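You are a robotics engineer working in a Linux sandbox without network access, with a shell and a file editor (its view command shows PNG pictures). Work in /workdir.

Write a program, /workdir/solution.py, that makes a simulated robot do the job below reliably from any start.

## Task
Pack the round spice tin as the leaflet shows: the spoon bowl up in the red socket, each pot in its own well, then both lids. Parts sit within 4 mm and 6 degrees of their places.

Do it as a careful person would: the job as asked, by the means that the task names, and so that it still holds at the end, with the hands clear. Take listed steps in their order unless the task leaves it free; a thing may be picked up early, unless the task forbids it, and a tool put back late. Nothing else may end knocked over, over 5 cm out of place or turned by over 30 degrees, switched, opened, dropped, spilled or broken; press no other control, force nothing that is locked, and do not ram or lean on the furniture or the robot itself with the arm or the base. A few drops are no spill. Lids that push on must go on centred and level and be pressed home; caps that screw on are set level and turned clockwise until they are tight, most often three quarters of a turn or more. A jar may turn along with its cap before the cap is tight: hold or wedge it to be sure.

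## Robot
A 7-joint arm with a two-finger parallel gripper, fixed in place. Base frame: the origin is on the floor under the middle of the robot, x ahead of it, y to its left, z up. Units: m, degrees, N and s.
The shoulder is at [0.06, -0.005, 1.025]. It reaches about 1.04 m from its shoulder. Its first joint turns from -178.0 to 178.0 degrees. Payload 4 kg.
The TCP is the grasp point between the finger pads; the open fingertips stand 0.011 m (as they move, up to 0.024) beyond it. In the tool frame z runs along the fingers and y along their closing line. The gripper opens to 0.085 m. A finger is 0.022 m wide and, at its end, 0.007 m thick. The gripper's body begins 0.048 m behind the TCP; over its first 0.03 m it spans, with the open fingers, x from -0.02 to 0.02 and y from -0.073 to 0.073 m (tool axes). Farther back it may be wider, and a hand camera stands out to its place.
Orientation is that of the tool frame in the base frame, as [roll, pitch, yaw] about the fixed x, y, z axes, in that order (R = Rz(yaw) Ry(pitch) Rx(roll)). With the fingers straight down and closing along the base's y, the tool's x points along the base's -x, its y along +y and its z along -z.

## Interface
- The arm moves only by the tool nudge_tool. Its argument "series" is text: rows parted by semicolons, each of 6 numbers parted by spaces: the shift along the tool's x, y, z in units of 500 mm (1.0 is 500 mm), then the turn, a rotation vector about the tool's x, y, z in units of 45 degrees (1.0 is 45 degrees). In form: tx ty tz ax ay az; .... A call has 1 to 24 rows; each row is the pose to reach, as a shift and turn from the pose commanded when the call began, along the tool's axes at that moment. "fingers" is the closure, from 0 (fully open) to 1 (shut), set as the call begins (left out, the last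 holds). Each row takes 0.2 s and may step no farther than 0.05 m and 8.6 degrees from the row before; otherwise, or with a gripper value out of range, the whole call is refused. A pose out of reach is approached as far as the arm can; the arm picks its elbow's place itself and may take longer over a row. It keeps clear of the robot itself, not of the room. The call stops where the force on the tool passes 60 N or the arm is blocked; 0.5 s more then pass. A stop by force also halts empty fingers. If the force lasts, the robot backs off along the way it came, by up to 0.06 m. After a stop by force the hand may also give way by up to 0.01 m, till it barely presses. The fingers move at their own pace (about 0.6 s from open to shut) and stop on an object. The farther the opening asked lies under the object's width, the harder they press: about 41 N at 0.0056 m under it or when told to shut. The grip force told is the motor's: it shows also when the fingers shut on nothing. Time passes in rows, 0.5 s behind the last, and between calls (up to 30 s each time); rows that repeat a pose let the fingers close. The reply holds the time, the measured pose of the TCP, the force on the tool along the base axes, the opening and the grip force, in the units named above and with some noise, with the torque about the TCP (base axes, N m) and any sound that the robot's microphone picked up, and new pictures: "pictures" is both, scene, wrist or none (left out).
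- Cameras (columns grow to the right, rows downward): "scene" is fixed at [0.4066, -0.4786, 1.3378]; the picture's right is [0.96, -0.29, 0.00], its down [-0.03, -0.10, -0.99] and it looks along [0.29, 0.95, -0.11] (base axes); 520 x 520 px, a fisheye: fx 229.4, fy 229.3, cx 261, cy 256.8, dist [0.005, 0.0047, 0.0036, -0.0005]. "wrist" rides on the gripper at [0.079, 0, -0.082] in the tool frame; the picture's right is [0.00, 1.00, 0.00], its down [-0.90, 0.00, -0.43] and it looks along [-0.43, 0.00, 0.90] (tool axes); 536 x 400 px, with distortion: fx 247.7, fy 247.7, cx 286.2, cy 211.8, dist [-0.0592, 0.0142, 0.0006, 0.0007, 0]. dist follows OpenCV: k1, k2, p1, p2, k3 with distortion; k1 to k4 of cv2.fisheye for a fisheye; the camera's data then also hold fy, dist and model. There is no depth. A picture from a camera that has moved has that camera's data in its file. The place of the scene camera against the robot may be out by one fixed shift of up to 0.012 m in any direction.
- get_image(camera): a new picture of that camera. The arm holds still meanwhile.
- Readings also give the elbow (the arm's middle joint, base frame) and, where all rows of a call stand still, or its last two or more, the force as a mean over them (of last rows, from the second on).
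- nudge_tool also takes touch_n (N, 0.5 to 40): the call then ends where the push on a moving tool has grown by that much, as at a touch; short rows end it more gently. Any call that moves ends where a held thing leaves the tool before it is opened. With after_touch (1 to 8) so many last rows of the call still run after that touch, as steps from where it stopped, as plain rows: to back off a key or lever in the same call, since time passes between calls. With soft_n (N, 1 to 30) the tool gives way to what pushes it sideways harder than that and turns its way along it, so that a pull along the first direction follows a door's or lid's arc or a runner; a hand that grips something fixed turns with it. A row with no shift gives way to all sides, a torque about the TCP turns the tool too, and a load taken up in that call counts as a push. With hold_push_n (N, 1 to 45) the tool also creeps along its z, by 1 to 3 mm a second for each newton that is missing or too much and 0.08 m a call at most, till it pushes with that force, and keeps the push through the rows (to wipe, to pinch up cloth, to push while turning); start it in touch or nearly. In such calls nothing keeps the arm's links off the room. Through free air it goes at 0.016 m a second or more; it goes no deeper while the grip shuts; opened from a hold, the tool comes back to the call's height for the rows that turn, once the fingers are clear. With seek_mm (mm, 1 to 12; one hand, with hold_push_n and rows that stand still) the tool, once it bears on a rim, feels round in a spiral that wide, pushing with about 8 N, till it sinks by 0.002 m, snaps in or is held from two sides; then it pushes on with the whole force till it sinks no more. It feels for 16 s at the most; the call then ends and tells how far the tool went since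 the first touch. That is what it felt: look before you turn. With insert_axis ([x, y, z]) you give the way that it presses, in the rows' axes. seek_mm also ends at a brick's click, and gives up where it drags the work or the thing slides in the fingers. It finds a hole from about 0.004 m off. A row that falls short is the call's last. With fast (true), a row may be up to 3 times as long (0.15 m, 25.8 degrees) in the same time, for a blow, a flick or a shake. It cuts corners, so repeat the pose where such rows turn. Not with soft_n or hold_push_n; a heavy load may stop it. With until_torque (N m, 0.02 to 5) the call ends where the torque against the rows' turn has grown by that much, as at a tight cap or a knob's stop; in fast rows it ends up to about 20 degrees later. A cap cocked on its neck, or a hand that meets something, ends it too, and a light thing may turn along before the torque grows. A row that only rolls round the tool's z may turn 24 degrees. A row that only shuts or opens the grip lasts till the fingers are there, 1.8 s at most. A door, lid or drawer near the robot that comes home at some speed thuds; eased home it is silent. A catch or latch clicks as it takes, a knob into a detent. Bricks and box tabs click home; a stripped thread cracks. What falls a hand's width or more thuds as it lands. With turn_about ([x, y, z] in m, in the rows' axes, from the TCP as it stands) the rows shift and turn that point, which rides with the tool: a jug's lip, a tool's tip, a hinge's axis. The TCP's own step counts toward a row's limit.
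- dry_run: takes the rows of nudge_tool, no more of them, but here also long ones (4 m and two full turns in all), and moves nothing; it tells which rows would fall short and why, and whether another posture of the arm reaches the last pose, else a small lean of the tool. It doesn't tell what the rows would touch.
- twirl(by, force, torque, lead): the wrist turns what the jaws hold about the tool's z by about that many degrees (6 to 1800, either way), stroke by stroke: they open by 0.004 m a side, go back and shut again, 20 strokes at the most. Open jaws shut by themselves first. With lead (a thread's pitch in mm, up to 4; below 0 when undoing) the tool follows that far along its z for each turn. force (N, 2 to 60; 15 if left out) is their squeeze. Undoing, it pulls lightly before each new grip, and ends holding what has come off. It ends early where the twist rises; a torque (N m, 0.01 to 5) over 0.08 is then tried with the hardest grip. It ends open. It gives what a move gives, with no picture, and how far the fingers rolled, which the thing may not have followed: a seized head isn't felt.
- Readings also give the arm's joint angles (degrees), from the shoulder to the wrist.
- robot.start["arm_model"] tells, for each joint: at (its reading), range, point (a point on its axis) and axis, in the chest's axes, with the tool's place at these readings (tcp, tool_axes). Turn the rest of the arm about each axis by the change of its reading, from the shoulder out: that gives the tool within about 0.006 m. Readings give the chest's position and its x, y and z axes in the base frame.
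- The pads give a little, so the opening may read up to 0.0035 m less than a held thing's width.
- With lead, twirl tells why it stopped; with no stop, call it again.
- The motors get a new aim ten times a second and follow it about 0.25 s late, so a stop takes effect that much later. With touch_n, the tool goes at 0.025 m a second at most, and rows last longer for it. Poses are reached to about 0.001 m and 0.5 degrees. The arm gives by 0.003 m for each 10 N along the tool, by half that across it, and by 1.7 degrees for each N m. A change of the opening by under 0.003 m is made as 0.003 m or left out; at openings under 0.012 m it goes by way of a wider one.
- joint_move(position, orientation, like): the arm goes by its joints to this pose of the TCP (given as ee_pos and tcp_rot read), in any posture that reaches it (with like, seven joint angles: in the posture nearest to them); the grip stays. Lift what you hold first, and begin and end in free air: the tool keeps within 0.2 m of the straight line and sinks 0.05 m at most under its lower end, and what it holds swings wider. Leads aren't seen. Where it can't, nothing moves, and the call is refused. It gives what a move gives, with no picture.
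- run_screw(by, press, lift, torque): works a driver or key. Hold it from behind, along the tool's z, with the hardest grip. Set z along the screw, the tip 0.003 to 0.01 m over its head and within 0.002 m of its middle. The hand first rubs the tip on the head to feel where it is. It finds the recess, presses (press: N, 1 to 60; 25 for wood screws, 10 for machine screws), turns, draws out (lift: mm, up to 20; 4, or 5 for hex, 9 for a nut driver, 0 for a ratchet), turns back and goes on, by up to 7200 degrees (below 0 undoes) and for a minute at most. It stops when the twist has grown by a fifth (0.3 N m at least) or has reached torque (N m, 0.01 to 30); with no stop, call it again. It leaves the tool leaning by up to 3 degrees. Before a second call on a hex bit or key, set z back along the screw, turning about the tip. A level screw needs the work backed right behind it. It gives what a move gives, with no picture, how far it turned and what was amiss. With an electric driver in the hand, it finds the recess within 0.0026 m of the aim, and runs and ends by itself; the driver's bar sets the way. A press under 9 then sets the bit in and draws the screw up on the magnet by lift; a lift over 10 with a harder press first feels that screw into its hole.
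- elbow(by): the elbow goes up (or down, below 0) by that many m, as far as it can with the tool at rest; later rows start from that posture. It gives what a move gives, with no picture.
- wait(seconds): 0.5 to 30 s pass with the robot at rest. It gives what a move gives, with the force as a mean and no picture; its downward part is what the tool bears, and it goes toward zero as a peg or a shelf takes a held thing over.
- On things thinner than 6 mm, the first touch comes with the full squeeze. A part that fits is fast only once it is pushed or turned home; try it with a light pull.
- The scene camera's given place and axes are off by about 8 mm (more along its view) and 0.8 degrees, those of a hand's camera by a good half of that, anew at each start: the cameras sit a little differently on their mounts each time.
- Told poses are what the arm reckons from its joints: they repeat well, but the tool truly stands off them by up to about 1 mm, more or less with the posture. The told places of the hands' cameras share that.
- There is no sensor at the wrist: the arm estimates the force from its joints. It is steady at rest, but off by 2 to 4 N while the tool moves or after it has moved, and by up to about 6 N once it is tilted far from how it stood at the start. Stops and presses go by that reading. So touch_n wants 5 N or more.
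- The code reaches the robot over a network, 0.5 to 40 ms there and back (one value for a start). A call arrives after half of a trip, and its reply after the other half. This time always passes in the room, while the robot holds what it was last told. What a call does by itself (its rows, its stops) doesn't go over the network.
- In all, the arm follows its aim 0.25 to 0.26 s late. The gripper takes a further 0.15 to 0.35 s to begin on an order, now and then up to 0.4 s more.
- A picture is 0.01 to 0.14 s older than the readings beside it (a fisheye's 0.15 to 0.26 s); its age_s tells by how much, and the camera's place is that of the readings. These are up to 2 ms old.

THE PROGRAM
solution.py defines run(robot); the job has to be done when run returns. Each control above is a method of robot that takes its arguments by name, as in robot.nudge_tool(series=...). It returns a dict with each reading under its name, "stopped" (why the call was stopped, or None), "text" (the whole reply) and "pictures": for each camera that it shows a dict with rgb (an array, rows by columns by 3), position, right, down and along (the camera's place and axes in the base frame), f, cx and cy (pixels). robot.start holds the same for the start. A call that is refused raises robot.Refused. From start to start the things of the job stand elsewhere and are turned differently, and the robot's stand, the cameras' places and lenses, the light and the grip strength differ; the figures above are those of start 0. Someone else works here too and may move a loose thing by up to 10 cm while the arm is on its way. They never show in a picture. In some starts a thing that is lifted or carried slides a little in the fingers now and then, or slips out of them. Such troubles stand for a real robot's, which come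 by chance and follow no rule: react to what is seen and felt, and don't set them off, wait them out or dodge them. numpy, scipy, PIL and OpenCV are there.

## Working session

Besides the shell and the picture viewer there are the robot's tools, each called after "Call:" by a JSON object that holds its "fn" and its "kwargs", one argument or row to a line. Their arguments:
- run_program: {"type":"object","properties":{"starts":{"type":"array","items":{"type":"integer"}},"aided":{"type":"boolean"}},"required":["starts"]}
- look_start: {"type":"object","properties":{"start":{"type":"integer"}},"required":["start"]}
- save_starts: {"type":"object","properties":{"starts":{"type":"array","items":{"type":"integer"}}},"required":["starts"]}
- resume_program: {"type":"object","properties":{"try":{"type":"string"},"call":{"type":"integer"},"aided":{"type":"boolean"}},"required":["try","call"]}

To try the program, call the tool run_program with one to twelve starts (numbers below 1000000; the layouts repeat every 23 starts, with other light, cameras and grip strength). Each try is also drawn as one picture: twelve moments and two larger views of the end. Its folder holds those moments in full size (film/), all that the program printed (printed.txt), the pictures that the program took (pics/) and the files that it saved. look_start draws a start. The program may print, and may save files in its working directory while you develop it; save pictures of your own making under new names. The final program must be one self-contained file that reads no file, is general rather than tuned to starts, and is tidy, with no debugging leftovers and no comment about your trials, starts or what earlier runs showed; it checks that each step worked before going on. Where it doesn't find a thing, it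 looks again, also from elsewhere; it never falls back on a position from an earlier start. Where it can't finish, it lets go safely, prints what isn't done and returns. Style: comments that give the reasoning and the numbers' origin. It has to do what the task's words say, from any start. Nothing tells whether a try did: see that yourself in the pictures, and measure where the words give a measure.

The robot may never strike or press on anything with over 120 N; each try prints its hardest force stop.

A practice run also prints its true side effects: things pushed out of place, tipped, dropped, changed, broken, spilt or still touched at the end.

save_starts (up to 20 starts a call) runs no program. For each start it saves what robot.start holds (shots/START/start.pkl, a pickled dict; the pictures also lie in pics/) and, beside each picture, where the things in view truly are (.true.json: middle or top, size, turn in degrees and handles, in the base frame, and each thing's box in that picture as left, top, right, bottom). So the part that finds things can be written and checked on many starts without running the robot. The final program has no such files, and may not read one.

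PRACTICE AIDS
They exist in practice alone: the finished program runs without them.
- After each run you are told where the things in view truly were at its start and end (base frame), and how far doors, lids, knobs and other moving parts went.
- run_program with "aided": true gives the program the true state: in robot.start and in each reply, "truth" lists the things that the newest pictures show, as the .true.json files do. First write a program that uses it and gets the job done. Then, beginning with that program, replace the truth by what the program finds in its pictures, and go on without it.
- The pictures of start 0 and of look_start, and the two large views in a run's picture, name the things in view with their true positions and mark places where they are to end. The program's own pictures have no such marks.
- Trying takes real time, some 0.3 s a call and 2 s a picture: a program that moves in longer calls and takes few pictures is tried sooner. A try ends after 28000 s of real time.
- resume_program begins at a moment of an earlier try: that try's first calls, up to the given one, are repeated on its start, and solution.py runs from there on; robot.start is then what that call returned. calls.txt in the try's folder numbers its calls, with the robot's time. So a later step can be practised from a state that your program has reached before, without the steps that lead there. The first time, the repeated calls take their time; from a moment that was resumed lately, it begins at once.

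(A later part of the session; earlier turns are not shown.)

```bash
cd /workdir && cat src/d_scene.py src/e_arm.py
```

```text
def tips_past(point, depth, width, axes):
    """The tool with those axes whose fingertips, shut on that width, reach `depth` past the point."""
    return Pose(point - (fingertip(width) - depth) * axes[:, 2], axes)


def knob_grip(kind, side, lean, depth=0.012):
    """The tool that holds a pot or lid, in the thing's frame.

    The knob passes between the pads, and the fingers stay 2 mm off the lid under it.
    """
    sin, cos = abs(np.sin(np.radians(lean))), np.cos(np.radians(lean))
    middle = (kind.knob + 0.002 + 0.011 * sin + max(depth * cos, -kind.radius * cos)) * UP
    return tips_past(middle, depth, kind.width, attitude(side, lean))


def bowl_grip(side, lean, depth=0.009):
    """Likewise for the spoon. The bowl's rim is off the pads' middle, which keeps the knuckles from the tin's wall."""
    axes = attitude(side, lean)
    return tips_past(0.0085 * axes[:, 0] - (0.002, 0, 0), depth, SPOON.width, axes)


def bowl_grips(lean):
    """Ways to take the bowl, each with its width and a cost; the first puts it in as the leaflet has it.

    If the tin stands close by, there is room only for a shallow grip or for one on the bowl's faces.
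    """
    for side, width, cost in ((0, SPOON.width, 0), (180, SPOON.width, 100), (90, 0.003, 999), (-90, 0.003, 999)):
        yield bowl_grip(side, lean), width, cost
        yield bowl_grip(side, lean, 0.004), width, cost + 60


def spoon_turn(grip):
    """The hand fits into the tin one way only, so a spoon that has turned in it goes in turned by this much."""
    return -90 * round(heading(grip) / 90)


def fallen_spoon_grips(tilt, height):
    """Ways to take the spoon from above, each with its width and a cost: it needs a second grip.

    The higher a part lies, the freer it is. Flat on the ground only the handle can be taken, and only squarely.
    """
    for side, slant, roll, down in itertools.product((0, 180), range(-45, 46, 15), (0, 20, -20, 40, -40),
                                                     (0.0, 0.024, 0.034, 0.044)):
        high, width = height - down * np.cos(np.radians(tilt)), HANDLE_WIDTH if down else SPOON.width
        if high > 0.012 or down and not roll and abs(slant) <= 15:
            grip = tips_past(-down * UP, 0.004, width, attitude(side + roll, slant + side - 90))
            yield grip, width, 700 + 3 * (abs(slant) + abs(roll)) - 5000 * high


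def fallen_pot_grips(tilt):
    """Ways to take a pot by its body, or by its knob unless that points down; each with its width and a cost.

    It is the easier to stand up, the more the hand comes from the knob's side.
    """
    for slant, roll, depth in itertools.product(range(-45, 31, 15), (0, 25, -25), (0.01, 0.004)):
        lean = tilt + slant
        cost = (abs(slant) + abs(roll)) / 3 + max(lean - 60, 0) - 1000 * depth
        if lean < 110:
            for middle in (BODY_MIDDLE, BODY_MIDDLE - 0.012 * UP):
                yield tips_past(middle, depth, BODY_WIDTH, attitude(180 + roll, lean)), BODY_WIDTH, cost
            if tilt < 100:
                yield knob_grip(POT, 180 + roll, lean, depth), POT.width, cost + 5


def square(centre, half):
    return centre[:2] - half, centre[:2] + half


def best_of(found):
    """The (pose, support) pair with the most support."""
    return max(found, key=lambda pair: pair[1], default=(None, 0))


def cheapest(plans):
    """The (tool pose, cost) pair with the least cost."""
    return min(plans, key=lambda plan: plan[1])


class Scene:
    """Where things are, as last seen, and which hand poses that allows."""

    def __init__(self):
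        self.board = BOARD_HEIGHT
        self.tin = self.leaflet = self.rest = None
        self.poses = {}         # the spoon, pots and lids, wherever they are
        self.homes = {}         # where each stood before the hand touched it; only these may have fallen
        self.packed = []
        self.chance = np.random.default_rng(0)

    # ------------------------------------------------------------------------------- finding things

    def find_tin(self, views, area):
        """Searches for the rim; the tin's turn stays as it was."""
        pose, score = best_of(fit(views, RIM, pose, (0.002, 0.002, 0.003))
                              for pose in scan(views, RIM, self.board + TIN_HEIGHT, area, 2))
        if score < 0.4:
            return False
        self.tin = Pose(pose.at, self.tin.axes if self.tin else np.eye(3))
        return True

    def follow_tin(self, view, height=0.001):
        """Refines the tin's place; False if it is no longer there."""
        pose, score = fit([view], RIM, self.tin, (0.001, 0.001, height), blurs=(1, 1, 0, 0, 0, 0))
        if score < 0.45 or level(pose.at - self.tin.at) > 0.004:
            return False
        self.tin = pose.at_height(self.tin.at[2])
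        return True

    def orient_tin(self, view):
        """The wells give the tin's turn but for sixths of a circle; the red socket settles those."""
        inside = tin_inside(self.packed)
        turns = np.outer(np.arange(-30, 30, 1.5), (0, 0, 0, 0, 0, 1))
        tin = self.tin @ upright((0, 0, 0), turns[np.argmax(support([view], inside, self.tin, turns, 1)), 5])
        if not self.homes:      # later on the socket may be hidden, and the turn is known
            sixths = [tin @ upright((0, 0, 0), 60 * k) for k in range(6)]
            red = np.array([colour([view], pose(SOCKET_MOUTH + 0.3 * FACE))[0] for pose in sixths])
            red[red > 1] = 0        # hidden
            if red.max() < np.sort(red)[-2] + 0.05:
                return False
            tin = sixths[np.argmax(red)]
        turned, score = fit([view], inside, tin, 0.0005, (0, 0, 1), blurs=(1, 0, 0, 0, 0))
        self.tin = Pose(self.tin.at, turned.axes)
        return score > 0.2

    def find_leaflet(self, views):
        """It stands behind the tin, along the board; the hand has to keep off it."""
        foot = upright((0, 0, self.board - BOARD_THICKNESS))
        places = np.array([(x, y, 0, 0, 0, 0) for x in np.arange(0.6, 0.95, 0.005)
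                           for y in np.arange(-0.4, 0.8, 0.007)])
        scores = np.concatenate([support(views, LEAFLET, foot, part, 2) for part in np.array_split(places, 8)])
        foot = foot.shifted(places[np.argmax(scores), :3])
        self.leaflet = fit(views, LEAFLET, foot, (0.003, 0.003, 0), (0, 0, 1))[0]

    def stands(self, pose, foot, raised=0.008):
        """Whether a thing with its origin there is on the table, the board or something that much higher."""
        return -BOARD_THICKNESS - 0.006 < pose.at[2] - foot - self.board < raised

    def inside(self, pose):
        return level(pose.at - self.tin.at) < 0.096

    def candidates(self, views, name, area, count):
        """Standing things of that kind, with their support. Once handled, it may be askew or on the tin."""
        kind, handled = KINDS[name], name in self.homes
        heights = [self.board + kind.foot - (BOARD_THICKNESS / 2 if kind is POT else 0)]
        heights += [self.tin.at[2] + kind.seat + over for over in (0, kind.entry) if handled]
        found = [fit(views, kind.outline, pose, (0.002, 0.002, 0.004), (3 * handled, 3 * handled, 0))
                 for z in heights for pose in scan(views, kind.outline[:1], z, area, count)]
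        return sorted(((pose, score) for pose, score in found
                       if score > 0.27 and self.stands(pose, kind.foot, 0.1 if handled else 0.008)),
                      key=lambda pair: -pair[1])

    def find_pots(self, views, name, area):
        """Gives each colour to one of the pots in sight, so that all fit best."""
        found = [(pose, score) for pose, score in self.candidates(views, name, area, 14)
                 if not self.inside(pose) or support(views, POT_TOP[1:], pose)[0] > 0.35]    # wells have no knob
        found = [f for k, f in enumerate(found) if all(level(f[0].at - g[0].at) > 0.03 for g in found[:k])]
        shades = [colour(views, pose(FACE)) for pose, _ in found]
        # In units of the colours' scatter, a poor outline costs up to 3 and leaving a colour out 4.5.
        doubts = [10 * max(0.57 - score, 0) for _, score in found]
        cost = [[colour_miss(shade, pot) + doubt for shade, doubt in zip(shades, doubts)] + [4.5] * len(WELLS)
                for pot in WELLS]
        return {pot: found[k][0] for pot, k in zip(WELLS, linear_sum_assignment(cost)[1]) if k < len(found)}

    def find_lid(self, views, name, area):
        """Plates and saucers are round too, so the knob has to show as well."""
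        pose, score = best_of((pose, score + support(views, KINDS[name].outline[-1:], pose)[0])
                              for pose, score in self.candidates(views, name, area, 3))
        return {name: pose} if score > 0.75 else {}

    def find_spoon(self, views, name, area):
        """From above the spoon is a mere sliver, so it is looked for in its wooden rest."""
        turns = [turn('z', angle) for angle in range(-40, 50, 10)]
        found = [fit(views, REST, pose, 0.002, (0, 0, 4))
                 for pose in scan(views, REST, self.board + REST_HEIGHT, area, 4, turns)]
        rest, score = best_of((pose, score) for pose, score in found if self.stands(pose, REST_HEIGHT)
                              and colour_miss(colour(views, pose(0.85 * FACE)), 'rest') < 2.5)
        if score < 0.4:
            return {}
        self.rest, pose = rest, rest.at_height(self.board + 0.004 + SPOON.foot)
        if name in self.homes:      # at first it is square to the rest; if it slid back in, it may have turned
            hole = upright((0, 0, -0.038))
            pose, score = best_of(fit(views, SPOON.outline, pose @ Pose(hole.at, turn('yz', angles)) @ hole.inverse(),
                                      (0.0007, 0.0007, 0), (3, 5, 10), hole.at[2])
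                                  for angles in itertools.product((-9, 9), range(-90, 90, 30)))
        return {name: pose} if score > 0.25 else {}       # an empty rest scores up to 0.2

    def past_tin(self, views, pose):
        """The views without those parts in which the tin's wall may hide a thing at that pose."""
        rim = self.tin(0.0928 * unit(np.arange(0.0, 360, 15)))
        return [view.variant(seen=view.covered(rim) if self.inside(pose)
                             else ~view.covered(np.r_[rim, rim - TIN_HEIGHT * UP])) for view in views]

    def find_fallen(self, views, name, area):
        """A lying thing looks different from each side, so the area is searched in tiles of 9 cm."""
        outline, farthest = (SPOON.held, 0.33) if name == 'spoon' else (LYING_POT, 0.6)
        edges, guesses = [view.brass() if name == 'spoon' else view for view in views], []
        tiles = (np.arange(low + 0.04, high, 0.09) for low, high in zip(*area))
        for (view, edged), x, y in itertools.product(zip(views, edges), *tiles):
            over_tin = level((x, y) - self.tin.at[:2]) < 0.12
            for height, tilt in SPOON_FALLS if name == 'spoon' else POT_FALLS + TIN_FALLS * int(over_tin):
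                tile = np.array([x, y, self.board + height])
                eye = view.camera.at - tile
                if level(tile - SHOULDER) > 0.85 or np.linalg.norm(eye) > farthest or level(eye) > 0.8 * eye[2]:
                    continue        # out of reach, too small to tell, or seen at too flat an angle
                turns = [turn('zyz', (180, tilt, side)) for side in range(0, 360, 10)]
                guesses += [along_sight(self.past_tin(edges, pose), outline, pose, view.camera.at)
                            for pose in scan([edged], outline, tile[2], square(tile, 0.045), 4, turns, eye)
                            if self.plausible([view], name, pose, 6)]
        guesses.sort(key=lambda pair: -pair[1])
        found = [fit(self.past_tin(edges, pose), outline, pose, 0.0015, (4, 4, 0), -0.02) for pose, _ in guesses[:20]]
        pose, score = best_of((pose, score) for pose, score in found if self.plausible(views, name, pose, 3))
        # In the open the spoon scores over 0.5 and a wooden edge up to 0.4.
        return {name: pose} if score > 0.42 or score > 0.3 and (name in WELLS or self.inside(pose)) else {}

    def plausible(self, views, name, pose, miss):
        """A fallen thing has to show its colour, a pot on its lid's edge; and it is none of the standing pots."""
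        def coloured(eye):
            return BOWL if name == 'spoon' else 0.025 * unit(bearing(eye) + np.arange(-50.0, 51, 4)) - 0.003 * UP

        return (any(colour_miss(colour([view], pose(coloured(pose.inverse()(view.camera.at)))), name) < miss
                    for view in views)
                and all(np.linalg.norm(pose(BODY_MIDDLE) - place(BODY_MIDDLE)) > 0.025
                        for other, place in self.others(name).items() if other in WELLS))

    def find(self, views, name, area):
        """Searches the area for that thing; notes it and any other pots that turn up."""
        kind = KINDS[name]
        finder = self.find_pots if kind is POT else self.find_spoon if kind is SPOON else self.find_lid
        found = finder(views, name, area)
        if name in self.homes and name not in found and 'lid' not in name:
            found.update(self.find_fallen(views, name, area))
        self.poses.update({other: pose for other, pose in found.items() if other not in self.packed})
        return name in found

    def confirm(self, views, name):
        """Refines a thing's pose from close by; False if the newest view doesn't show it there."""
        kind, known, handled = KINDS[name], self.poses[name], name in self.homes
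        outline, least = kind.outline, 0.2 if known.tilt > FALLEN or handled and kind is SPOON else 0.35
        if known.tilt > FALLEN:
            outline = kind.held if kind is SPOON else LYING_POT
            views = self.past_tin([view.brass() if kind is SPOON else view for view in views], known)
            pose, _ = fit(views, outline, known, 0.0015, (3, 4, 0), -0.02)
        elif kind is SPOON:
            pose, _ = fit(views, outline, known, (0.0015, 0.0015, 0), (2 * handled,) * 3)
        else:
            pose, _ = fit(views, outline, known, (0.001, 0.001, 0.002), (handled, handled, 0))
        if support(views[-1:], outline, pose)[0] < least or level(pose.at - known.at) > 0.005:
            return False
        self.poses[name] = pose
        return True

    def goal(self, name):
        """The thing's place in the tin; the spoon's hollow faces the wall, as on the leaflet."""
        at = SOCKET_MOUTH * (1, 1, 0) if name == 'spoon' else well(name) if name in WELLS else np.zeros(3)
        return self.tin @ upright(at + KINDS[name].seat * UP, 180)

    def others(self, name):
        """The poses of the other parts."""
        poses = {**self.poses, **{other: self.goal(other) for other in self.packed}}
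        return {other: pose for other, pose in poses.items() if other != name}

    def seated(self, view, name):
        """Whether the view shows a pot or lid in its place. One picture tells height and tilt only for a lid.

        An empty well is as round as a pot, so the knob has to show: it scores over 0.2, a well under.
        """
        goal, outline, is_lid = self.goal(name), KINDS[name].outline, name not in WELLS
        knob = outline[-1:]
        pose, score = fit([view], outline + 2 * knob, goal, (0.0015, 0.0015, 0.002 * is_lid), (is_lid, is_lid, 0))
        return (score > 0.25 and support([view], knob, pose)[0] > 0.2
                and np.linalg.norm(pose.at - goal.at) < 0.0035 and pose.tilt < 3)

    # ------------------------------------------------------------------------------ choosing poses

    def off_leaflet(self, points):
        q = self.leaflet.inverse()(points)
        front = q @ np.cross(LEAFLET_SLOPE, (0, 1, 0))
        return np.hypot(np.maximum(front, 0), np.maximum(np.abs(q[:, 1]) - LEAFLET_HALF, 0)).min()

    def room(self, tool, hand, name):
        """How far the hand's points stay from everything but the named thing."""
        points = tool(hand)

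        def off(centre, inner, outer, top):
            r = level(points - centre)
            return np.hypot(np.maximum(np.maximum(inner - r, r - outer), 0), np.maximum(points[:, 2] - top, 0)).min()

        rim = self.tin.at
        if self.inside(tool):       # there is a ledge, 22 mm down, for the clear lid
            gaps = [off(rim, 0.0928, 0.13, rim[2]), off(rim, 0.089, 0.13, rim[2] - 0.022),
                    off(self.tin(SOCKET_MOUTH), 0, 0.007, rim[2] + SOCKET_MOUTH[2])]
        else:
            gaps = [off(rim, 0, 0.096, rim[2])]
        for other, (at, _) in self.others(name).items():
            kind = KINDS[other]
            gaps += [off(at, 0, kind.radius, at[2] + kind.knob), off(at, 0, kind.width / 2, at[2] + kind.knob + 0.018)]
        if self.rest:
            q = self.rest.inverse()(points)
            gaps.append(np.linalg.norm(np.maximum(np.c_[np.abs(q[:, :2]) - 0.02, q[:, 2]], 0), axis=1).min())
        ground = points[hand[:, 2] < -0.03, 2].min(initial=np.inf) - self.board      # the fingertips may touch it
        return min(*gaps, ground, self.off_leaflet(points))

    def aloft(self, tool, name=None, grip=None):
        """That pose raised until the hand and what it holds pass well over the tin's rim."""
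        hanging = tool.at[2] - tool(hand_points(0.02))[:, 2].min()
        if name:
            hanging = max(hanging, tool.at[2] - (tool @ grip.inverse()).at[2] + KINDS[name].foot)
        return tool.at_height(max(tool.at[2], self.tin.at[2] + hanging + 0.022))

    def strain(self, tool, hand, name, grip, least):
        """A cost for working in that pose, which rises as room or reach get tight."""
        if abs(twist(tool)) > 170 or not reachable(tool):
            return np.inf
        high = self.aloft(tool, name, grip)
        room, drawn_in = self.room(tool, hand, name), level(nearest(high, reachable).at - high.at)
        if room < least or drawn_in > 0.025:
            return np.inf
        return 2000 * max(0.008 - room, 0) + 1500 * drawn_in + abs(twist(tool)) / 15

    def plan_placing(self, name, grip, goal, sides=range(0, 360, 15), least=0.0001, gap=0.0):
        """The cheapest tool pose that puts the held thing at the goal, and its cost."""
        hand = hand_points(max(KINDS[name].width, gap) + RELEASE)
        if name == 'spoon':
            # Pushed onto the socket's floor it would swivel, so it is let go over it, as high as the
            # knuckles need. The socket is 25 mm deep and guides it from there.
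            for drop in np.arange(0.0015, 0.014, 0.001):
                tool = goal @ upright(drop * UP, spoon_turn(grip)) @ upright((-SPOON_PLAY, 0, 0)) @ grip
                cost = self.strain(tool, hand, name, grip, least) + 8000 * drop
                if cost < np.inf:
                    break
            return tool, cost
        tools = [goal @ upright((0, 0, 0), side - heading(goal @ grip)) @ grip for side in sides]    # it is round
        return cheapest((tool, self.strain(tool, hand, name, grip, least)) for tool in tools)

    def plan_setting_down(self, name, grip, gap):
        """The cheapest tool pose that sets the held thing down where it or one like it stood, and its cost."""
        spots, shorts = [self.homes[name]], [0]
        if name in WELLS:
            # The table ends 11 cm short of the line of the lids and the middle pots; a pot keeps well off that edge.
            edge = np.median([pose.at[0] for pose in {**self.poses, **self.homes}.values()]) - 0.11
            spots = [upright(np.maximum(home.at, (edge + 0.04, -np.inf, 0)))
                     for other, home in self.homes.items() if other in WELLS]
            # Taken lying, it may be let go tilted, as it tips over only past 48 degrees; or be laid down
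            # again, where there is room for a better grip.
            shorts = [0, 10, 20, 30, 90]
        foot, plans = upright(-KINDS[name].foot * UP), []
        for spot, short in itertools.product(spots, shorts):
            tilted = foot @ Pose(np.zeros(3), spin(-short * grip.axes[:, 1])) @ foot.inverse() @ grip
            tool, cost = self.plan_placing(name, tilted, spot, least=0.004, gap=gap)
            plans.append((tool, cost + 3 * short + abs(leaning(tool))))
        return cheapest(plans)

    def plan_laying(self, grip):
        """The cheapest tool pose that lays the spoon on the steel lid's flat knob, and its cost.

        Up there a hand that leans by 75 degrees can take it by the bowl, as the socket needs. The
        spoon balances about 15 mm from the bowl's middle, which is put 9 mm beyond the knob's edge.
        """
        hand, next_grip = hand_points(SPOON.width + 2 * RELEASE), bowl_grip(0, -15)
        # However it has rolled in the fingers, it settles flat; so the hand just comes from above.
        grip = upright((0, 0, 0), 180 * (leaning(grip) > 0) - heading(grip)) @ grip
        top = self.poses['steel lid'].at + 0.025 * UP
        spots = [Pose(top + 0.021 * unit(side), turn('zyz', (180, 90, side))) for side in np.arange(0.0, 360, 10)]
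        costs = np.array([self.strain((spot @ grip).shifted(0.008 * UP), hand, 'spoon', grip, 0.001)
                          + self.strain(spot @ next_grip, hand, 'spoon', next_grip, 0.001) for spot in spots])
        # It may turn as it is let go, so the neighbouring directions count.
        return cheapest(zip((spot @ grip for spot in spots), np.roll(costs, 1) + np.roll(costs, -1)))

    def plan_dragging(self, name):
        """A tool pose that presses on a fallen thing with shut fingers, and a way toward more room; if there are any."""
        pose, hand = self.poses[name], hand_points(0)
        # The spoon's bowl, neck or tip, whichever lies low; or the pot's top.
        spots = pose(np.outer((0.006, -0.02, -0.042), UP)) if name == 'spoon' else [pose(BODY_MIDDLE) + POT.radius * UP]
        # The fingers stand upright, or their corner would touch the ground first.
        tools = [tips_past(spot + off * unit(side), 0, 0, attitude(side, 0)) for spot in spots
                 for side, off in itertools.product(np.arange(0.0, 360, 20), (0, 0.007, -0.007))]

        def cost(tool):
            return self.strain(tool, hand, name, pose.inverse() @ tool, 0.001) + 4000 * tool.at[2]

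        def room(way):
            return sum(self.room(upright(spot + part * way), BOWL, name) for spot in spots for part in (0.3, 1))

        tools = sorted((tool for tool in tools if cost(tool) < np.inf), key=cost)
        ways = sorted((0.02 if self.inside(pose) else 0.04) * unit(np.arange(0.0, 360, 15)), key=room, reverse=True)
        return next(((tool, way) for way in ways[:6] for tool in tools if cost(tool.shifted(way)) < np.inf), (None, None))

    def grips(self, name):
        """Ways to hold a thing, each with the width that it has there and what that costs later on."""
        kind, pose = KINDS[name], self.poses[name]
        if pose.tilt > FALLEN:
            height = pose.at[2] - self.board
            for grip, width, cost in fallen_pot_grips(pose.tilt) if kind is POT else fallen_spoon_grips(pose.tilt, height):
                yield grip, width, cost + self.chance.uniform(0, 30)       # so that a second attempt differs
            if kind is POT or height < 0.016:       # the fingers would ride over a bowl on the ground
                return
        # A thing stays upright only if the hand leans the same at both ends, and far places need a lean.
        ahead = azimuth(pose.at) - bearing(pose.axes[:, 0])
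        for lean in range(-20, 50, 5):
            ways = list(bowl_grips(lean)) if kind is SPOON else [
                (knob_grip(kind, ahead + side, lean), kind.width, 0) for side in range(0, 360, 15)]
            later = self.plan_placing(name, ways[0][0], self.goal(name), least=0.0007)[1]
            # Only a leaning camera sees the tin past the steel lid's edge.
            later += abs(lean - (25 if kind is STEEL_LID else 0)) + 10 * (lean < 0)
            yield from ((grip, width, cost + later) for grip, width, cost in ways)

    def plan_grasp(self, name):
        """The grip, width and opening that suit both the thing's present place and its goal, if there are any."""
        best = np.inf, None, None, None
        for grip, width, later in sorted(self.grips(name), key=lambda way: way[2]):
            for spare in (0.022, 0.012, RELEASE) if later < best[0] else ():
                cost = self.strain(self.poses[name] @ grip, hand_points(width + spare), name, grip, 0.0005)
                cost += later + 800 * (0.022 - spare)
                if cost < best[0]:
                    best = cost, grip, width, width + spare
        return best[1:]


# ------------------------------------------------------------------------------------------ moving

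class Arm:
    """Moves to poses in the base frame. Every move starts from the measured pose and is checked."""

    def __init__(self, robot):
        self.robot, self.reply = robot, robot.start
        self.holding, self.lost_at = False, None

    @property
    def tool(self):
        return tool_pose(self.reply)

    @property
    def gap(self):
        return self.reply['finger_gap']

    def unfold(self, tool):
        """Takes the elbow-up posture with a straight wrist, which `reachable` and `twist` assume."""
        angles = Rotation.from_matrix(tool.axes).as_euler('xyz', degrees=True)
        self.reply = self.robot.joint_move(position=tool.at.tolist(), orientation=angles.tolist(),
                                           like=[float(azimuth(tool.at)), 20, 0, 80, 0, 55, 0])

    def send(self, poses, gap=None, **options):
        start = self.tool
        steps = [start.inverse() @ pose for pose in poses]
        series = ';'.join(' '.join('%.5f' % v for v in (*step.at / 0.5, *rotvec(step.axes) / 45)) for step in steps)
        if gap is not None:
            options['fingers'] = float(np.clip(1 - gap / OPEN, 0, 1))
        self.reply = self.robot.nudge_tool(series=series, **options)
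        if self.holding and (self.gap < EMPTY or 'left the tool' in (self.reply['stopped'] or '')):
            # The arm comes to a stop about three rows after the loss.
            row = np.argmin([np.linalg.norm(pose.at - self.tool.at) for pose in poses])
            self.holding, self.lost_at = False, ([start] * 3 + poses)[row].at
            raise Trouble('it slipped out of the fingers')

    def path(self, goal, step, allowed=lambda tool: True):
        """Poses along the straightest allowed way; the hand turns the way round that its last joint can."""
        start = self.tool
        first, last = (azimuth(pose.at) + twist(pose) for pose in (start, goal))
        leaning = turn('z', -first) @ start.axes
        change = rotvec(turn('z', -last) @ goal.axes @ leaning.T)
        angle = np.hypot(np.linalg.norm(change), last - first)
        count = int(max(np.linalg.norm(goal.at - start.at) / step, angle / 8)) + 1      # a row: 50 mm, 8.6 degrees
        while count < 120:
            poses = [nearest(Pose(start.at + t * (goal.at - start.at),
                                  turn('z', first + t * (last - first)) @ spin(t * change) @ leaning), allowed)
                     for t in np.arange(1, count + 1) / count]
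            steps = [a.inverse() @ b for a, b in zip([start] + poses, poses)]
            if all(np.linalg.norm(s.at) < 0.048 and np.linalg.norm(rotvec(s.axes)) < 8.4 for s in steps):
                return poses
            count += 1 + count // 4
        raise Trouble('there is no way there')

    def move(self, goal, step=0.04, allowed=lambda tool: True, gap=None, picture=False):
        """A move through free air. A picture needs the arm at rest, so the last pose is repeated."""
        for _ in range(5):      # long ways take several calls, and a pressed arm first springs back
            poses = self.path(goal, step, allowed)
            if len(poses) > 22:
                self.send(poses[:22], gap)
            else:
                self.send(poses + poses[-1:] * (2 if picture else 1), gap, pictures='wrist' if picture else 'none')
            if self.reply['stopped']:
                raise Trouble('the arm was stopped: %s' % self.reply['stopped'])
            off = self.tool.inverse() @ poses[-1]
            if len(poses) <= 22 and np.linalg.norm(off.at) < 0.003 and np.linalg.norm(rotvec(off.axes)) < 1.5:
                return
        raise Trouble('the arm did not get there')

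    def feel(self, goal, force=7):
        """Goes toward the pose until it touches. The force reading errs by up to 4 N while moving."""
        poses = self.path(goal, max(0.003, np.linalg.norm(goal.at - self.tool.at) / 22))
        self.send(poses[:24], touch_n=force)
        return bool(self.reply['stopped'])

    def press(self):
        """Push fits take up to 45 N. The arm gives about 1 mm a newton, which is taken back afterwards."""
        if not self.feel(self.tool.shifted(-0.045 * UP), 40):
            self.send([self.tool.shifted(0.045 * UP)] * 2)

    def wipe(self, way):
        """From a touch, builds up a light push and keeps it on along the way."""
        self.send([self.tool] * 6 + self.path(self.tool.shifted(way), 0.004), hold_push_n=8)

    def fingers(self, gap):
        """They take up to 0.75 s to begin and 0.6 s to move."""
        self.holding = False
        self.send([self.tool] * 5, gap)

    def grip(self, width):
        self.fingers(0.0)
        if not EMPTY < self.gap < width + 0.003:
            raise Trouble('the fingers closed to %.1f mm, not on its %.0f mm' % (1000 * self.gap, 1000 * width))
        self.holding = True
```

```bash
cd /workdir && cat src/f_job.py src/z_debug.py; cat mk.sh
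```

```text
# ----------------------------------------------------------------------------------------- the job

# Looks over the table, 0.36 m above it, with the camera straight down; and from elsewhere.
SURVEYS = [[Pose(np.array([x, y, z]), attitude(0, lean)) for y in ys] for x, z, lean, ys in (
    (0.52, 1.14, 24, (-0.15, 0.12, 0.42)), (0.54, 1.07, 22, (0.47, 0.26, 0.02, -0.24)))]


def aim(point, distance, side, lean, high=12):
    """The tool pose whose camera has the point that many degrees over its axis, clear of the fingers."""
    axes = attitude(side, lean)
    return Pose(point - axes @ (distance * turn('y', high - CAMERA_TILT) @ UP + CAMERA), axes)


class Job:
    def __init__(self, robot):
        self.arm, self.scene = Arm(robot), Scene()
        self.mount, self.white = upright((0, 0, 0)), None
        self.held = self.grip = None        # the thing in the hand, and the tool's pose in its frame
        self.spoon_turn = 0
        self.prepared = False

    # ----------------------------------------------------------------------------------- travelling

    def load_points(self, tool):
        return (tool @ self.grip.inverse())(trace(KINDS[self.held].held, UP + unit(0))[0])

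    def allowed(self, tool):
        """For poses on the way: within reach, and with hand and load off the leaflet."""
        points = tool(hand_points(self.arm.gap))
        if self.held:
            points = np.r_[points, self.load_points(tool)]
        return reachable(tool) and (not self.scene.leaflet or self.scene.off_leaflet(points) > 0.015)

    def aloft(self, tool):
        return self.scene.aloft(tool, self.held, self.grip) if self.scene.tin else tool

    def lift(self):
        high = self.aloft(self.arm.tool)
        if high.at[2] > self.arm.tool.at[2] + 0.005:
            self.arm.move(high, step=0.02, allowed=reachable)

    def travel(self, tool, **options):
        """Straight up first, then across to over that pose. A hand that leans far swings round righted."""
        self.lift()
        for end in (self.arm.tool, tool):
            if abs(leaning(end)) > 47:
                self.arm.move(self.aloft(Pose(end.at, attitude(heading(end), 0))), allowed=self.allowed)
        self.arm.move(self.aloft(tool), allowed=self.allowed, **options)

    # -------------------------------------------------------------------------------------- looking

    def view(self):
        view = View(self.arm.reply, self.mount, self.white)
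        self.white = view.white
        return view

    def look_from(self, tool):
        self.travel(tool, gap=None if self.held else OPEN, picture=True)
        return self.view()

    def look_down(self, point, side=0):
        """From 0.24 m straight above the point; a held thing keeps the hand's lean."""
        side += azimuth(point)
        if not self.held:
            return self.look_from(aim(point, 0.24, side, CAMERA_TILT - 12))
        axes = turn('z', side - heading(self.arm.tool)) @ self.arm.tool.axes
        return self.without_load(self.look_from(Pose(point + 0.28 * UP - axes @ CAMERA - 0.03 * unit(side), axes)))

    def without_load(self, view):
        if self.held in (None, 'clear lid'):
            return view
        return view.variant(seen=~view.covered(self.load_points(view.tool)))

    def prepare(self):
        """Calibrates the camera and finds everything."""
        scene = self.scene
        self.arm.unfold(SURVEYS[0][1])
        # The mount shows only when the hand turns and leans, so it also circles the table's middle.
        circle = [aim(np.array([0.6, 0.12, scene.board]), 0.33, side, lean) for side, lean in
                  ((0, 30), (70, 30), (140, 0), (70, 0), (0, -5), (-70, 30), (-130, 0))]
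        replies = []
        for tool in [SURVEYS[0][k] for k in (1, 0, 2)] + circle:
            self.look_from(tool)
            replies.append(self.arm.reply)
        self.mount, meetings = calibrate([View(reply, upright((0, 0, 0)), self.white) for reply in replies])
        if meetings < 100:
            raise Trouble('the hand camera could not be calibrated')
        advance = camera_advance([View(reply, self.mount, self.white) for reply in replies], self.arm.gap)
        self.mount = self.mount @ upright(advance * UP)
        views = [View(reply, self.mount, self.white) for reply in replies[:3]]
        scene.find_leaflet(views)
        scene.find_tin(views, WORK_AREA)
        self.locate_tin()
        scene.board = scene.tin.at[2] - TIN_HEIGHT
        for name in ('spoon', 'red', 'clear lid', 'steel lid'):
            scene.find(views, name, WORK_AREA)
        self.prepared = True

    def locate_tin(self, first_side=0):
        """Measures the tin's place and turn from straight above it; gives that view."""
        scene = self.scene
        for attempt, side in enumerate((first_side, 0, 60, -60, 0, 90)):
            if scene.tin:
                was = scene.tin.at
                view = self.look_down(was - 0.07 * UP, side)
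                if scene.find_tin([view], square(was, 0.13)):
                    if level(scene.tin.at - was) < 0.02 and scene.orient_tin(view):
                        return view
                    continue
            if not self.held:
                scene.find_tin([self.look_from(tool) for tool in SURVEYS[attempt % 2]], WORK_AREA)
        raise Trouble('the tin was not found')

    def locate(self, name):
        """Finds a thing where it was, else near there, else anywhere; gives views of it from above."""
        scene, last = self.scene, self.scene.poses.get(name)
        lead = last is not None
        for survey in SURVEYS + [None]:
            for _ in range(3):
                if not lead:
                    break
                was = scene.poses[name].at
                views = [self.look_down(was)]
                if name in scene.homes:     # it may lie at any height and slope, which only slanting looks show
                    lean = -25 if name == 'spoon' else -5
                    views += [self.look_from(aim(was, 0.2, azimuth(was) + side, lean, 8)) for side in (-135, 135)]
                lead = scene.find(views, name, square(was, 0.13))
                if lead and level(scene.poses[name].at - was) < 0.03:
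                    return views
            if survey:
                lead = scene.find([self.look_from(tool) for tool in survey], name, WORK_AREA)
        if last:        # the next attempt begins there again
            scene.poses[name] = last
        raise Trouble('it was not found')

    def follow_load(self, view):
        """Measures how the held thing sits in the fingers, in which it may have slid or turned."""
        kind, pose = KINDS[self.held], view.tool @ self.grip.inverse()
        if kind is SPOON:
            rolled = self.arm.gap < kind.width / 2 and abs(self.grip.axes[1, 1]) > 0.7      # onto its faces
            poses = [pose @ upright((0, 0, 0), yaw) for yaw in ((90, -90) if rolled else (0,))]
            across = 0.001 * np.abs(view.tool.axes[:, 1] @ poses[0].axes)
            pose, score = best_of(fit([view.brass()], kind.held, pose, across + 0.002 * UP, (4, 4, 0),
                                      blurs=(2, 1, 1, 1, 0, 0, 0, 0)) for pose in poses)
        else:
            # One picture shows depth and tilt less well than the grasp did, unless they have changed:
            # it can sink in the fingers, or swing about them, 10 mm up the knob.
            pose = pose @ upright((0, 0, 0), heading(view.tool) - bearing(pose.axes[:, 0]))
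            still, score = fit([view], kind.held, pose, (0.001, 0.0005, 0), blurs=(1, 0, 0, 0, 0))
            slid, better = fit([view], kind.held, pose, (0.0007, 0.0007, 0.003), (2, 5, 0), kind.knob + 0.01)
            pose, score = (slid, better) if better > score + 0.05 else (still, score)
        if score > 0.28:
            self.grip = pose.inverse() @ view.tool
        return score > 0.28

    # --------------------------------------------------------------------------- picking and placing

    def pick(self, name):
        """Finds a thing and lifts it; gives the pose in which it was found."""
        scene = self.scene
        views = self.locate(name)
        grip, width, gap = scene.plan_grasp(name)
        if grip is None:
            self.make_room(name)
            raise Trouble('there was no room or reach for the hand')
        tool = scene.poses[name] @ grip
        self.travel(scene.aloft(tool, name, grip), gap=gap)
        # A last look with the fingertips just over it: it may have been moved meanwhile.
        # By a fallen thing they may come to rest on whatever it lies on.
        over, short = (0.045, 0.009) if scene.poses[name].tilt > FALLEN else (0.032, 0.005)
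        self.arm.move(tool.shifted(over * UP), step=0.025, picture=True)
        if not scene.confirm(views + [self.view()], name):
            raise Trouble('it was not where it had been seen')
        pose = scene.poses[name]
        scene.homes.setdefault(name, pose)
        tool = pose @ grip
        self.arm.move(tool.shifted((over - 0.008) * UP))
        self.arm.feel(tool, 10)
        if np.linalg.norm(self.arm.tool.at - tool.at) > short:
            self.make_room(name)
            raise Trouble('the fingers met something on the way down')
        self.arm.grip(width)
        held = self.arm.tool.inverse() @ scene.poses.pop(name)
        self.held, self.grip = name, Pose(held.at * (1, 0, 1), held.axes).inverse()     # the pads centre it
        self.lift()
        return pose

    def line_up(self, name):
        """Brings the held thing over its place, with both seen in one picture; gives the tool's goal."""
        scene = self.scene
        for _ in range(4):
            tool, cost = scene.plan_placing(name, self.grip, scene.goal(name))
            if cost == np.inf:
                raise Trouble('there is no room or reach for the hand')
            short = 0.06 if name == 'steel lid' else 0       # it hides the tin, so look from short of it
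            view = self.look_from(tool.shifted(-short * unit(heading(tool))))
            self.follow_load(view)
            if not scene.follow_tin(self.without_load(view), 0 if short else 0.001):
                self.locate_tin()
                continue
            tool, cost = scene.plan_placing(name, self.grip, scene.goal(name), [heading(tool)])
            if cost < np.inf:
                return tool
        raise Trouble('it could not be lined up')

    def place(self, name):
        scene, kind = self.scene, KINDS[name]

        def before_entry(tool, clear):
            """Over the middle of the opening, in which the spoon ends off to one side."""
            if kind is SPOON:
                tool = tool.shifted(SPOON_PLAY * (tool @ self.grip.inverse()).axes[:, 0])
            return tool.at_height((scene.goal(name) @ self.grip).at[2] + kind.entry + clear)

        # If it catches on an edge it is lifted, lined up afresh, and tried a little to the side.
        for aside in ((0, 0), (0, 0), (0.0015, 0), (-0.0015, 0), (0, 0.0015), (0, -0.0015)):
            tool = self.line_up(name)
            self.arm.move(self.aloft(tool), allowed=reachable)
            self.arm.feel(before_entry(tool, 0.007), 10)
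            if self.arm.tool.at[2] > before_entry(tool, 0.015).at[2]:
                continue
            if kind is SPOON:       # its tip swings easily, and shows best just over the socket
                self.arm.move(self.arm.tool, picture=True)
                view = self.view()
                if not (self.follow_load(view) and scene.follow_tin(view)):
                    continue
                tool, cost = scene.plan_placing(name, self.grip, scene.goal(name))
                if cost == np.inf:
                    continue
                self.spoon_turn = spoon_turn(self.grip)
            tool = tool.shifted(np.r_[aside, 0])
            self.arm.move(before_entry(tool, 0.005), step=0.01)
            self.arm.feel(tool if kind is SPOON else tool.shifted(-0.006 * UP))
            if self.arm.tool.at[2] < tool.at[2] + kind.slack:
                if kind is STEEL_LID:
                    self.arm.press()
                return self.let_go()
        raise Trouble('it would not go in')

    def let_go(self, spare=RELEASE):
        name = self.held
        self.scene.poses[name] = upright((self.arm.tool @ self.grip.inverse()).at)
        self.held = self.grip = None
        self.arm.fingers(max(self.arm.gap, KINDS[name].width) + spare)
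        self.lift()

    def put_down(self):
        """Sets the held thing down on a free spot; failing that, right below."""
        scene, cost = self.scene, np.inf
        if self.held == 'spoon' and 'steel lid' in scene.poses:
            tool, cost = scene.plan_laying(self.grip)
            lowest = tool.shifted(-0.003 * UP)      # the spoon would rather swivel than be felt to touch
        if cost == np.inf:
            tool, cost = scene.plan_setting_down(self.held, self.grip, self.arm.gap)
            lowest = (tool if cost < np.inf else self.arm.tool).at_height(scene.board)
        self.travel(lowest)
        self.arm.feel(lowest)
        self.let_go(2 * RELEASE)

    # ------------------------------------------------------------------------------ setting to rights

    def make_room(self, name):
        """Drags the thing to where the hand has more room, if it has fallen."""
        scene, pose = self.scene, self.scene.poses[name]
        tool, way = scene.plan_dragging(name) if pose.tilt > FALLEN else (None, None)
        if tool:
            self.travel(tool, gap=0)
            self.arm.move(tool.shifted(0.03 * UP), step=0.025)
            self.arm.feel(tool.at_height(scene.board))
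            scene.poses[name] = pose.shifted(way / 2)
            self.arm.wipe(way)
            self.lift()

    def settle_spoon(self):
        """Whether the spoon stands in the socket. It can lean there by 9 degrees, and is then set upright."""
        scene = self.scene
        for tries_left in (3, 2, 1, 0):
            self.locate_tin()
            grips = [bowl_grip(-self.spoon_turn, lean) for lean in (-10, -5, 0)]
            tool, cost = cheapest(scene.plan_placing('spoon', grip, scene.goal('spoon')) for grip in grips)
            in_tin = scene.tin.inverse() @ tool
            view = self.look_from(tool)
            if not scene.follow_tin(view):
                continue
            centred = scene.goal('spoon') @ upright((0, 0, 0), self.spoon_turn)
            pose, score = best_of(fit([view.brass()], SPOON.outline, centred @ upright((0, 0, 0), yaw),
                                      (0.0012, 0.0012, 0), (4, 4, 10), -0.022) for yaw in (0, 45, 90, -45))
            if score < 0.33:
                return False
            # The socket's mouth lets the bowl stand 2 mm off; each degree of lean adds 0.4 mm.
            if level(pose.at - centred.at) < 0.0037:
                return True
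            if tries_left and cost < np.inf:
                # Led back and forth by its bowl, its handle is wiped upright on the socket's sides.
                back = centred.axes[:, 0]
                off = (pose.at - centred.at) @ back + SPOON_PLAY
                tool = (scene.tin @ in_tin).shifted(max(off, 0) * back)
                self.travel(tool, gap=SPOON.width + RELEASE)
                self.arm.move(tool.shifted(0.02 * UP), step=0.025)
                self.arm.feel(tool, 10)
                self.arm.grip(SPOON.width)
                for bowl in (2 * SPOON_PLAY, 0):
                    self.arm.move(tool.shifted((bowl - off) * back + 0.0015 * UP), step=0.002)
                self.arm.fingers(SPOON.width + RELEASE)
        raise Trouble('it leans in the socket')

    def recover(self):
        """Leaves the hand empty and high."""
        if self.held and self.arm.holding:
            return self.put_down()
        if self.held:       # the search begins where it fell
            self.scene.poses[self.held] = upright(self.arm.lost_at).at_height(self.scene.homes[self.held].at[2])
        self.held = self.grip = None
        if self.arm.reply['finger_force'] > 1:
            self.arm.fingers(max(self.arm.gap, SPOON.width) + RELEASE)
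        self.lift()

    # ---------------------------------------------------------------------------------------- steps

    def check(self, name):
        """Looks over a placed lid or all placed pots. What isn't seated, seen from two sides, is to be done again."""
        scene = self.scene
        doubts = [pot for pot in scene.packed if pot in WELLS] if name in WELLS else [name]
        for side in (0, 70):
            view = self.locate_tin(side) if name in WELLS else self.look_down(scene.tin.at - 0.07 * UP, side)
            if name == 'clear lid':
                scene.follow_tin(view)
            doubts = [thing for thing in doubts if not scene.seated(view, thing)]
            if not doubts:
                return
        self.reopen(doubts)

    def reopen(self, names):
        for name in names:
            self.scene.packed.remove(name)
            self.scene.poses[name] = self.scene.goal(name)
        raise Trouble('not in place: ' + ', '.join(names))

    def pack(self, name):
        """One attempt at a step; for a thing that has fallen over, it may end with putting it to rights."""
        scene = self.scene
        if name == 'spoon' and name in scene.homes:
            if self.settle_spoon():
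                return scene.packed.append(name)
            self.locate('steel lid')        # the spoon may have to be laid on it
        if name == 'clear lid' and name not in scene.homes and not self.settle_spoon():      # before it is covered
            self.reopen(['spoon'])
        tilt = self.pick(name).tilt
        if tilt > FALLEN:
            if name != 'spoon' or abs(leaning(self.grip)) > 40 or abs(tilt - 90) > 8:
                return self.put_down()
            if tilt < 89:       # it lay level, so a slope in the fit means that it lay hollow up
                self.grip = HOLLOW_UP.inverse() @ self.grip
        self.place(name)
        if name == 'spoon' and not self.settle_spoon():
            raise Trouble('it is not in the socket')
        scene.packed.append(name)
        if name != 'spoon':
            self.check(name)

    def open_steps(self):
        return [name for name in STEPS if name not in self.scene.packed]


def run(robot):
    job, attempts = Job(robot), Counter()

    def attempt(label, action, *arguments):
        try:
            action(*arguments)
        except (Trouble, robot.Refused) as trouble:
            print('%s: %s' % (label, trouble))
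            return False
        return True

    while job.open_steps():
        step = job.open_steps()[0] if job.prepared else 'first look'
        attempts[step] += 1
        if attempts[step] > 10:
            break
        if not (attempt(step, job.pack, step) if job.prepared else attempt(step, job.prepare)):
            any(attempt('letting go', job.recover) for _ in range(3))
    attempt('withdrawing', job.travel, SURVEYS[0][1])
    print('Not done: %s.' % ', '.join(job.open_steps()) if job.open_steps() else 'The tin is packed and closed.')


# ---- development wrapper (not part of the final program)
import pickle as _pk, traceback as _tb, time as _time
_TN = {'spoon': 'brass spice spoon', 'clear lid': 'clear inner lid', 'steel lid': 'steel tin lid', 'tin': 'round spice tin', **{c: c + ' spice pot' for c in WELLS}}
_LOG, _T, _F = [], {}, []
class _Rob:
    def __init__(s, r): s.r = r; s.start = r.start; s.Refused = r.Refused
    def __getattr__(s, k):
        def f(**kw):
            rep = getattr(s.r, k)(**kw)
            import inspect
            where = '>'.join(fr.function for fr in inspect.stack(0)[1:12][::-1] if fr.function not in ('w', 'run', '_run', 'send', '<listcomp>', '<module>', '_run_code', '_run_module_as_main', 'travel', 'look_from', 'pack', 'attempt', '<genexpr>'))
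            keep = dict(rep)
            if rep.get('pictures'): keep['pictures'] = {c: {**p, 'rgb': cv2.imencode('.png', np.asarray(p['rgb'], np.uint8), [16, 1])[1]} for c, p in rep['pictures'].items()}
            _LOG.append((k, kw, keep, where))
            _T.update({t['name']: t for t in rep.get('truth', [])})
            _F.append('%d %s t%.1f %s gap%.1f F%s %s %s %s' % (len(_LOG), where, rep.get('time_s', 0), rep.get('ee_pos'), 1000 * rep.get('finger_gap', 0), rep.get('force'), rep.get('stopped') or '', rep.get('sound', ''), 'PIC' if rep.get('pictures') else ''))
            return rep
        return f
def _err(name, pose, foot):
    t = _T.get(_TN[name])
    if not t or 'foot_top_z' not in t: return ''
    mid = pose((0, 0, t['size'][2] / 2 - foot))
    return '%s tilt %.0f/%d' % (np.round((mid - t['centre']) * 1000, 1), pose.tilt, t['tilt'])
def _watch(cls, fn, after):
    old = getattr(cls, fn)
    def w(self, *a, **k):
        r = old(self, *a, **k); _F.append('   %s %s' % (fn, after(self, r, *a))); return r
    setattr(cls, fn, w)
_watch(Scene, 'confirm', lambda s, r, v, n: '%s %s %s' % (n, r, _err(n, s.poses[n], KINDS[n].foot)))
_watch(Scene, 'find', lambda s, r, v, n, a: '%s %s %s' % (n, r, _err(n, s.poses[n], KINDS[n].foot) if n in s.poses else ''))
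_watch(Scene, 'follow_tin', lambda s, r, *a: '%s %s' % (r, _err('tin', s.tin, TIN_HEIGHT)))
_watch(Scene, 'orient_tin', lambda s, r, *a: '%s %s yaw %.1f/%s' % (r, _err('tin', s.tin, TIN_HEIGHT), wrap(bearing(s.tin.axes[:, 0]) + 90), _T.get(_TN['tin'], {}).get('yaw')))
_watch(Scene, 'plan_grasp', lambda s, r, n: '%s lean %.0f twist %.0f gap %.3f' % (n, leaning(r[0]), twist(s.poses[n] @ r[0]), r[2]) if r[0] else 'None')
_watch(Job, 'follow_load', lambda s, r, v: '%s %s %s' % (s.held, r, _err(s.held, v.tool @ s.grip.inverse(), KINDS[s.held].foot)))
_watch(Scene, 'seated', lambda s, r, v, n: '%s %s' % (n, r))
def _spoon(s):
    t = _T.get(_TN['spoon'])
    if not t: return ''
    q = s.scene.tin.inverse()(t['centre']) * 1000
    return 'x %.1f y %.1f tilt %d yaw %.0f' % (q[0] - 78, q[1], t['tilt'], wrap(t['yaw'] - bearing(s.scene.tin.axes[:, 0]) - 90))
_watch(Job, 'settle_spoon', lambda s, r: '%s %s' % (r, _spoon(s)))
_watch(Scene, 'find_fallen', lambda s, r, v, n, a: '%s %s' % (n, _err(n, r[n], KINDS[n].foot) if r else None))
_fit = fit
def fit(views, outline, pose, *a, **k):
    r = _fit(views, outline, pose, *a, **k)
    import sys
    who = sys._getframe(1).f_code.co_name
    if who in ('confirm', 'follow_tin', 'orient_tin', 'follow_load', 'seated', 'settle_spoon'):
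        _F.append('      fit %s %.2f %s %s' % (who, r[1], np.round((pose.inverse() @ r[0]).at * 1000, 1), np.round(rotvec((pose.inverse() @ r[0]).axes), 1)))
    return r
_print = print
def print(*a):
    _F.append('PRINT ' + ' '.join(map(str, a))); _print('[%d]' % len(_LOG), *a)
_run = run
def run(robot):
    try: _run(_Rob(robot))
    except Exception: print(_tb.format_exc()[-900:])
    finally:
        if getattr(robot, 'replay', False) is not True:
            _pk.dump(({k: v for k, v in robot.start.items() if k != 'pictures'}, _LOG), open('log.pkl', 'wb')); open('full.txt', 'w').write('\n'.join(_F) + '\n')
#!/bin/sh
cd /workdir; cat src/[a-f]_*.py > core.py
if [ "$1" = final ]; then cp core.py solution.py; else cat core.py src/z_debug.py $1 > solution.py; fi
python -c "import solution"; wc -l core.py
```

```bash
cd /workdir && ls runs | tail -12; grep -n "PRINT\|plan_grasp\|find_fallen\|>grip\|settle_spoon [TF]" runs/034_start58/full.txt | cut -c1-220 | head -80; cat src/x_spoon.py
```

```text
033_start50
033_start51
033_start52
033_start53
033_start56
033_start57
034_start50
034_start53
034_start56
034_start57
034_start58
034_start59
21:   plan_grasp spoon lean 0 twist 6 gap 0.038
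28:18 _until>pick>grip>fingers t57.1 [0.7249, -0.0796, 0.8551] gap14.8 F[-0.9, 0.1, 1.4]   
50:   settle_spoon True x 0.4 y -0.1 tilt 0 yaw 1
51:PRINT RES 0 attempts 1 x 0.4 y -0.1 tilt 0 yaw 1 tin [0.668, 0.074]
62:PRINT fell r 161 rest 5 z 32 16
69:   settle_spoon False x -123.9 y 153.9 tilt 16 yaw 1
77:   plan_grasp spoon lean -10 twist 7 gap 0.038
84:51 _until>pick>grip>fingers t133.4 [0.7125, -0.0825, 0.8534] gap14.8 F[-0.9, 1.5, 0.8]   
106:   settle_spoon True x -0.5 y 1.0 tilt 1 yaw 90
107:PRINT RES 1 attempts 1 x -0.5 y 1.0 tilt 1 yaw 90 tin [0.668, 0.073]
118:PRINT fell r 138 rest 42 z 2 88
125:   settle_spoon False x -88.6 y 137.5 tilt 88 yaw -124
132:   find_fallen spoon [-0.9  0.7  0.6] tilt 87/88
138:   find_fallen spoon [-0.6  0.5  0.1] tilt 87/88
140:   plan_grasp None
147:PRINT spoon there was no room or reach for the hand
155:   settle_spoon False x -79.2 y 172.5 tilt 88 yaw -124
162:   find_fallen spoon [-0.   0.7  0.1] tilt 86/88
164:   plan_grasp spoon lean -90 twist 65 gap 0.018
171:102 _until>pick>grip>fingers t298.6 [0.6753, -0.092, 0.8136] gap6.7 F[-1.8, 2.4, 3.4]   
173:PRINT spoon it slipped out of the fingers
181:   settle_spoon False x -87.3 y 162.5 tilt 88 yaw -123
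188:   find_fallen spoon [-0.6  0.2  0.3] tilt 86/88
190:   plan_grasp None
197:PRINT spoon there was no room or reach for the hand
205:   settle_spoon False x -69.3 y 193.4 tilt 88 yaw -123
212:   find_fallen spoon [-0.2 -0.3 -0.1] tilt 86/88
214:   plan_grasp spoon lean 90 twist -113 gap 0.018
222:131 _until>pick>grip>fingers t410.9 [0.6644, -0.1129, 0.8136] gap6.7 F[-1.8, 1.9, 6.1]   
228:PRINT laid [0.653, -0.289, 0.826] 90
236:   settle_spoon False x -61.4 y 362.2 tilt 90 yaw 180
243:   find_fallen spoon [-0.3  1.   0.9] tilt 87/90
245:   plan_grasp spoon lean -10 twist 27 gap 0.038
253:150 _until>pick>grip>fingers t480.9 [0.6215, -0.2884, 0.8375] gap14.8 F[-0.4, 3.5, -1.6]   
277:   settle_spoon True x -2.4 y -0.2 tilt 5 yaw -179
278:PRINT RES 2 attempts 5 x -2.4 y -0.2 tilt 5 yaw -179 tin [0.668, 0.073]
288:PRINT fell r 74 rest 179 z 28 37
295:   settle_spoon False x -7.0 y 20.9 tilt 37 yaw -83
302:   find_fallen spoon None
307:   find_fallen spoon None
313:   find_fallen spoon None
315:PRINT spoon it was not found
322:   settle_spoon False x -7.1 y 21.3 tilt 37 yaw -83
329:   find_fallen spoon [ -3.   -0.4 -10.3] tilt 45/37
331:   plan_grasp None
337:PRINT spoon there was no room or reach for the hand
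345:   settle_spoon False x -5.6 y 23.9 tilt 40 yaw -145
352:   find_fallen spoon None
357:   find_fallen spoon None
363:   find_fallen spoon None
365:PRINT spoon it was not found
372:   settle_spoon False x -5.5 y 24.0 tilt 40 yaw -145
379:   find_fallen spoon [  2.3   1.6 -14.1] tilt 115/40
381:   plan_grasp spoon lean -120 twist 4 gap 0.028
388:225 _until>pick>grip>fingers t739.9 [0.6324, 0.0609, 0.8319] gap0.0 F[-1.2, 2.7, -1.1]   
389:PRINT spoon the fingers closed to 0.0 mm, not on its 6 mm
398:   settle_spoon False x -5.7 y 23.8 tilt 40 yaw -145
405:   find_fallen spoon [2.6 1.7 1.8] tilt 33/40
407:   plan_grasp spoon lean -45 twist 13 gap 0.013
414:239 _until>pick>grip>fingers t789.6 [0.612, 0.057, 0.8346] gap6.4 F[0.7, 1.8, 3.5]   
417:PRINT spoon it slipped out of the fingers
465:PRINT spoon the tin was not found
494:PRINT spoon the tin was not found
522:PRINT spoon the tin was not found
523:PRINT RES 3 attempts 0 x -22.1 y 33.3 tilt 64 yaw 166 tin [0.616, -0.07]cat: src/x_spoon.py: No such file or directory
```

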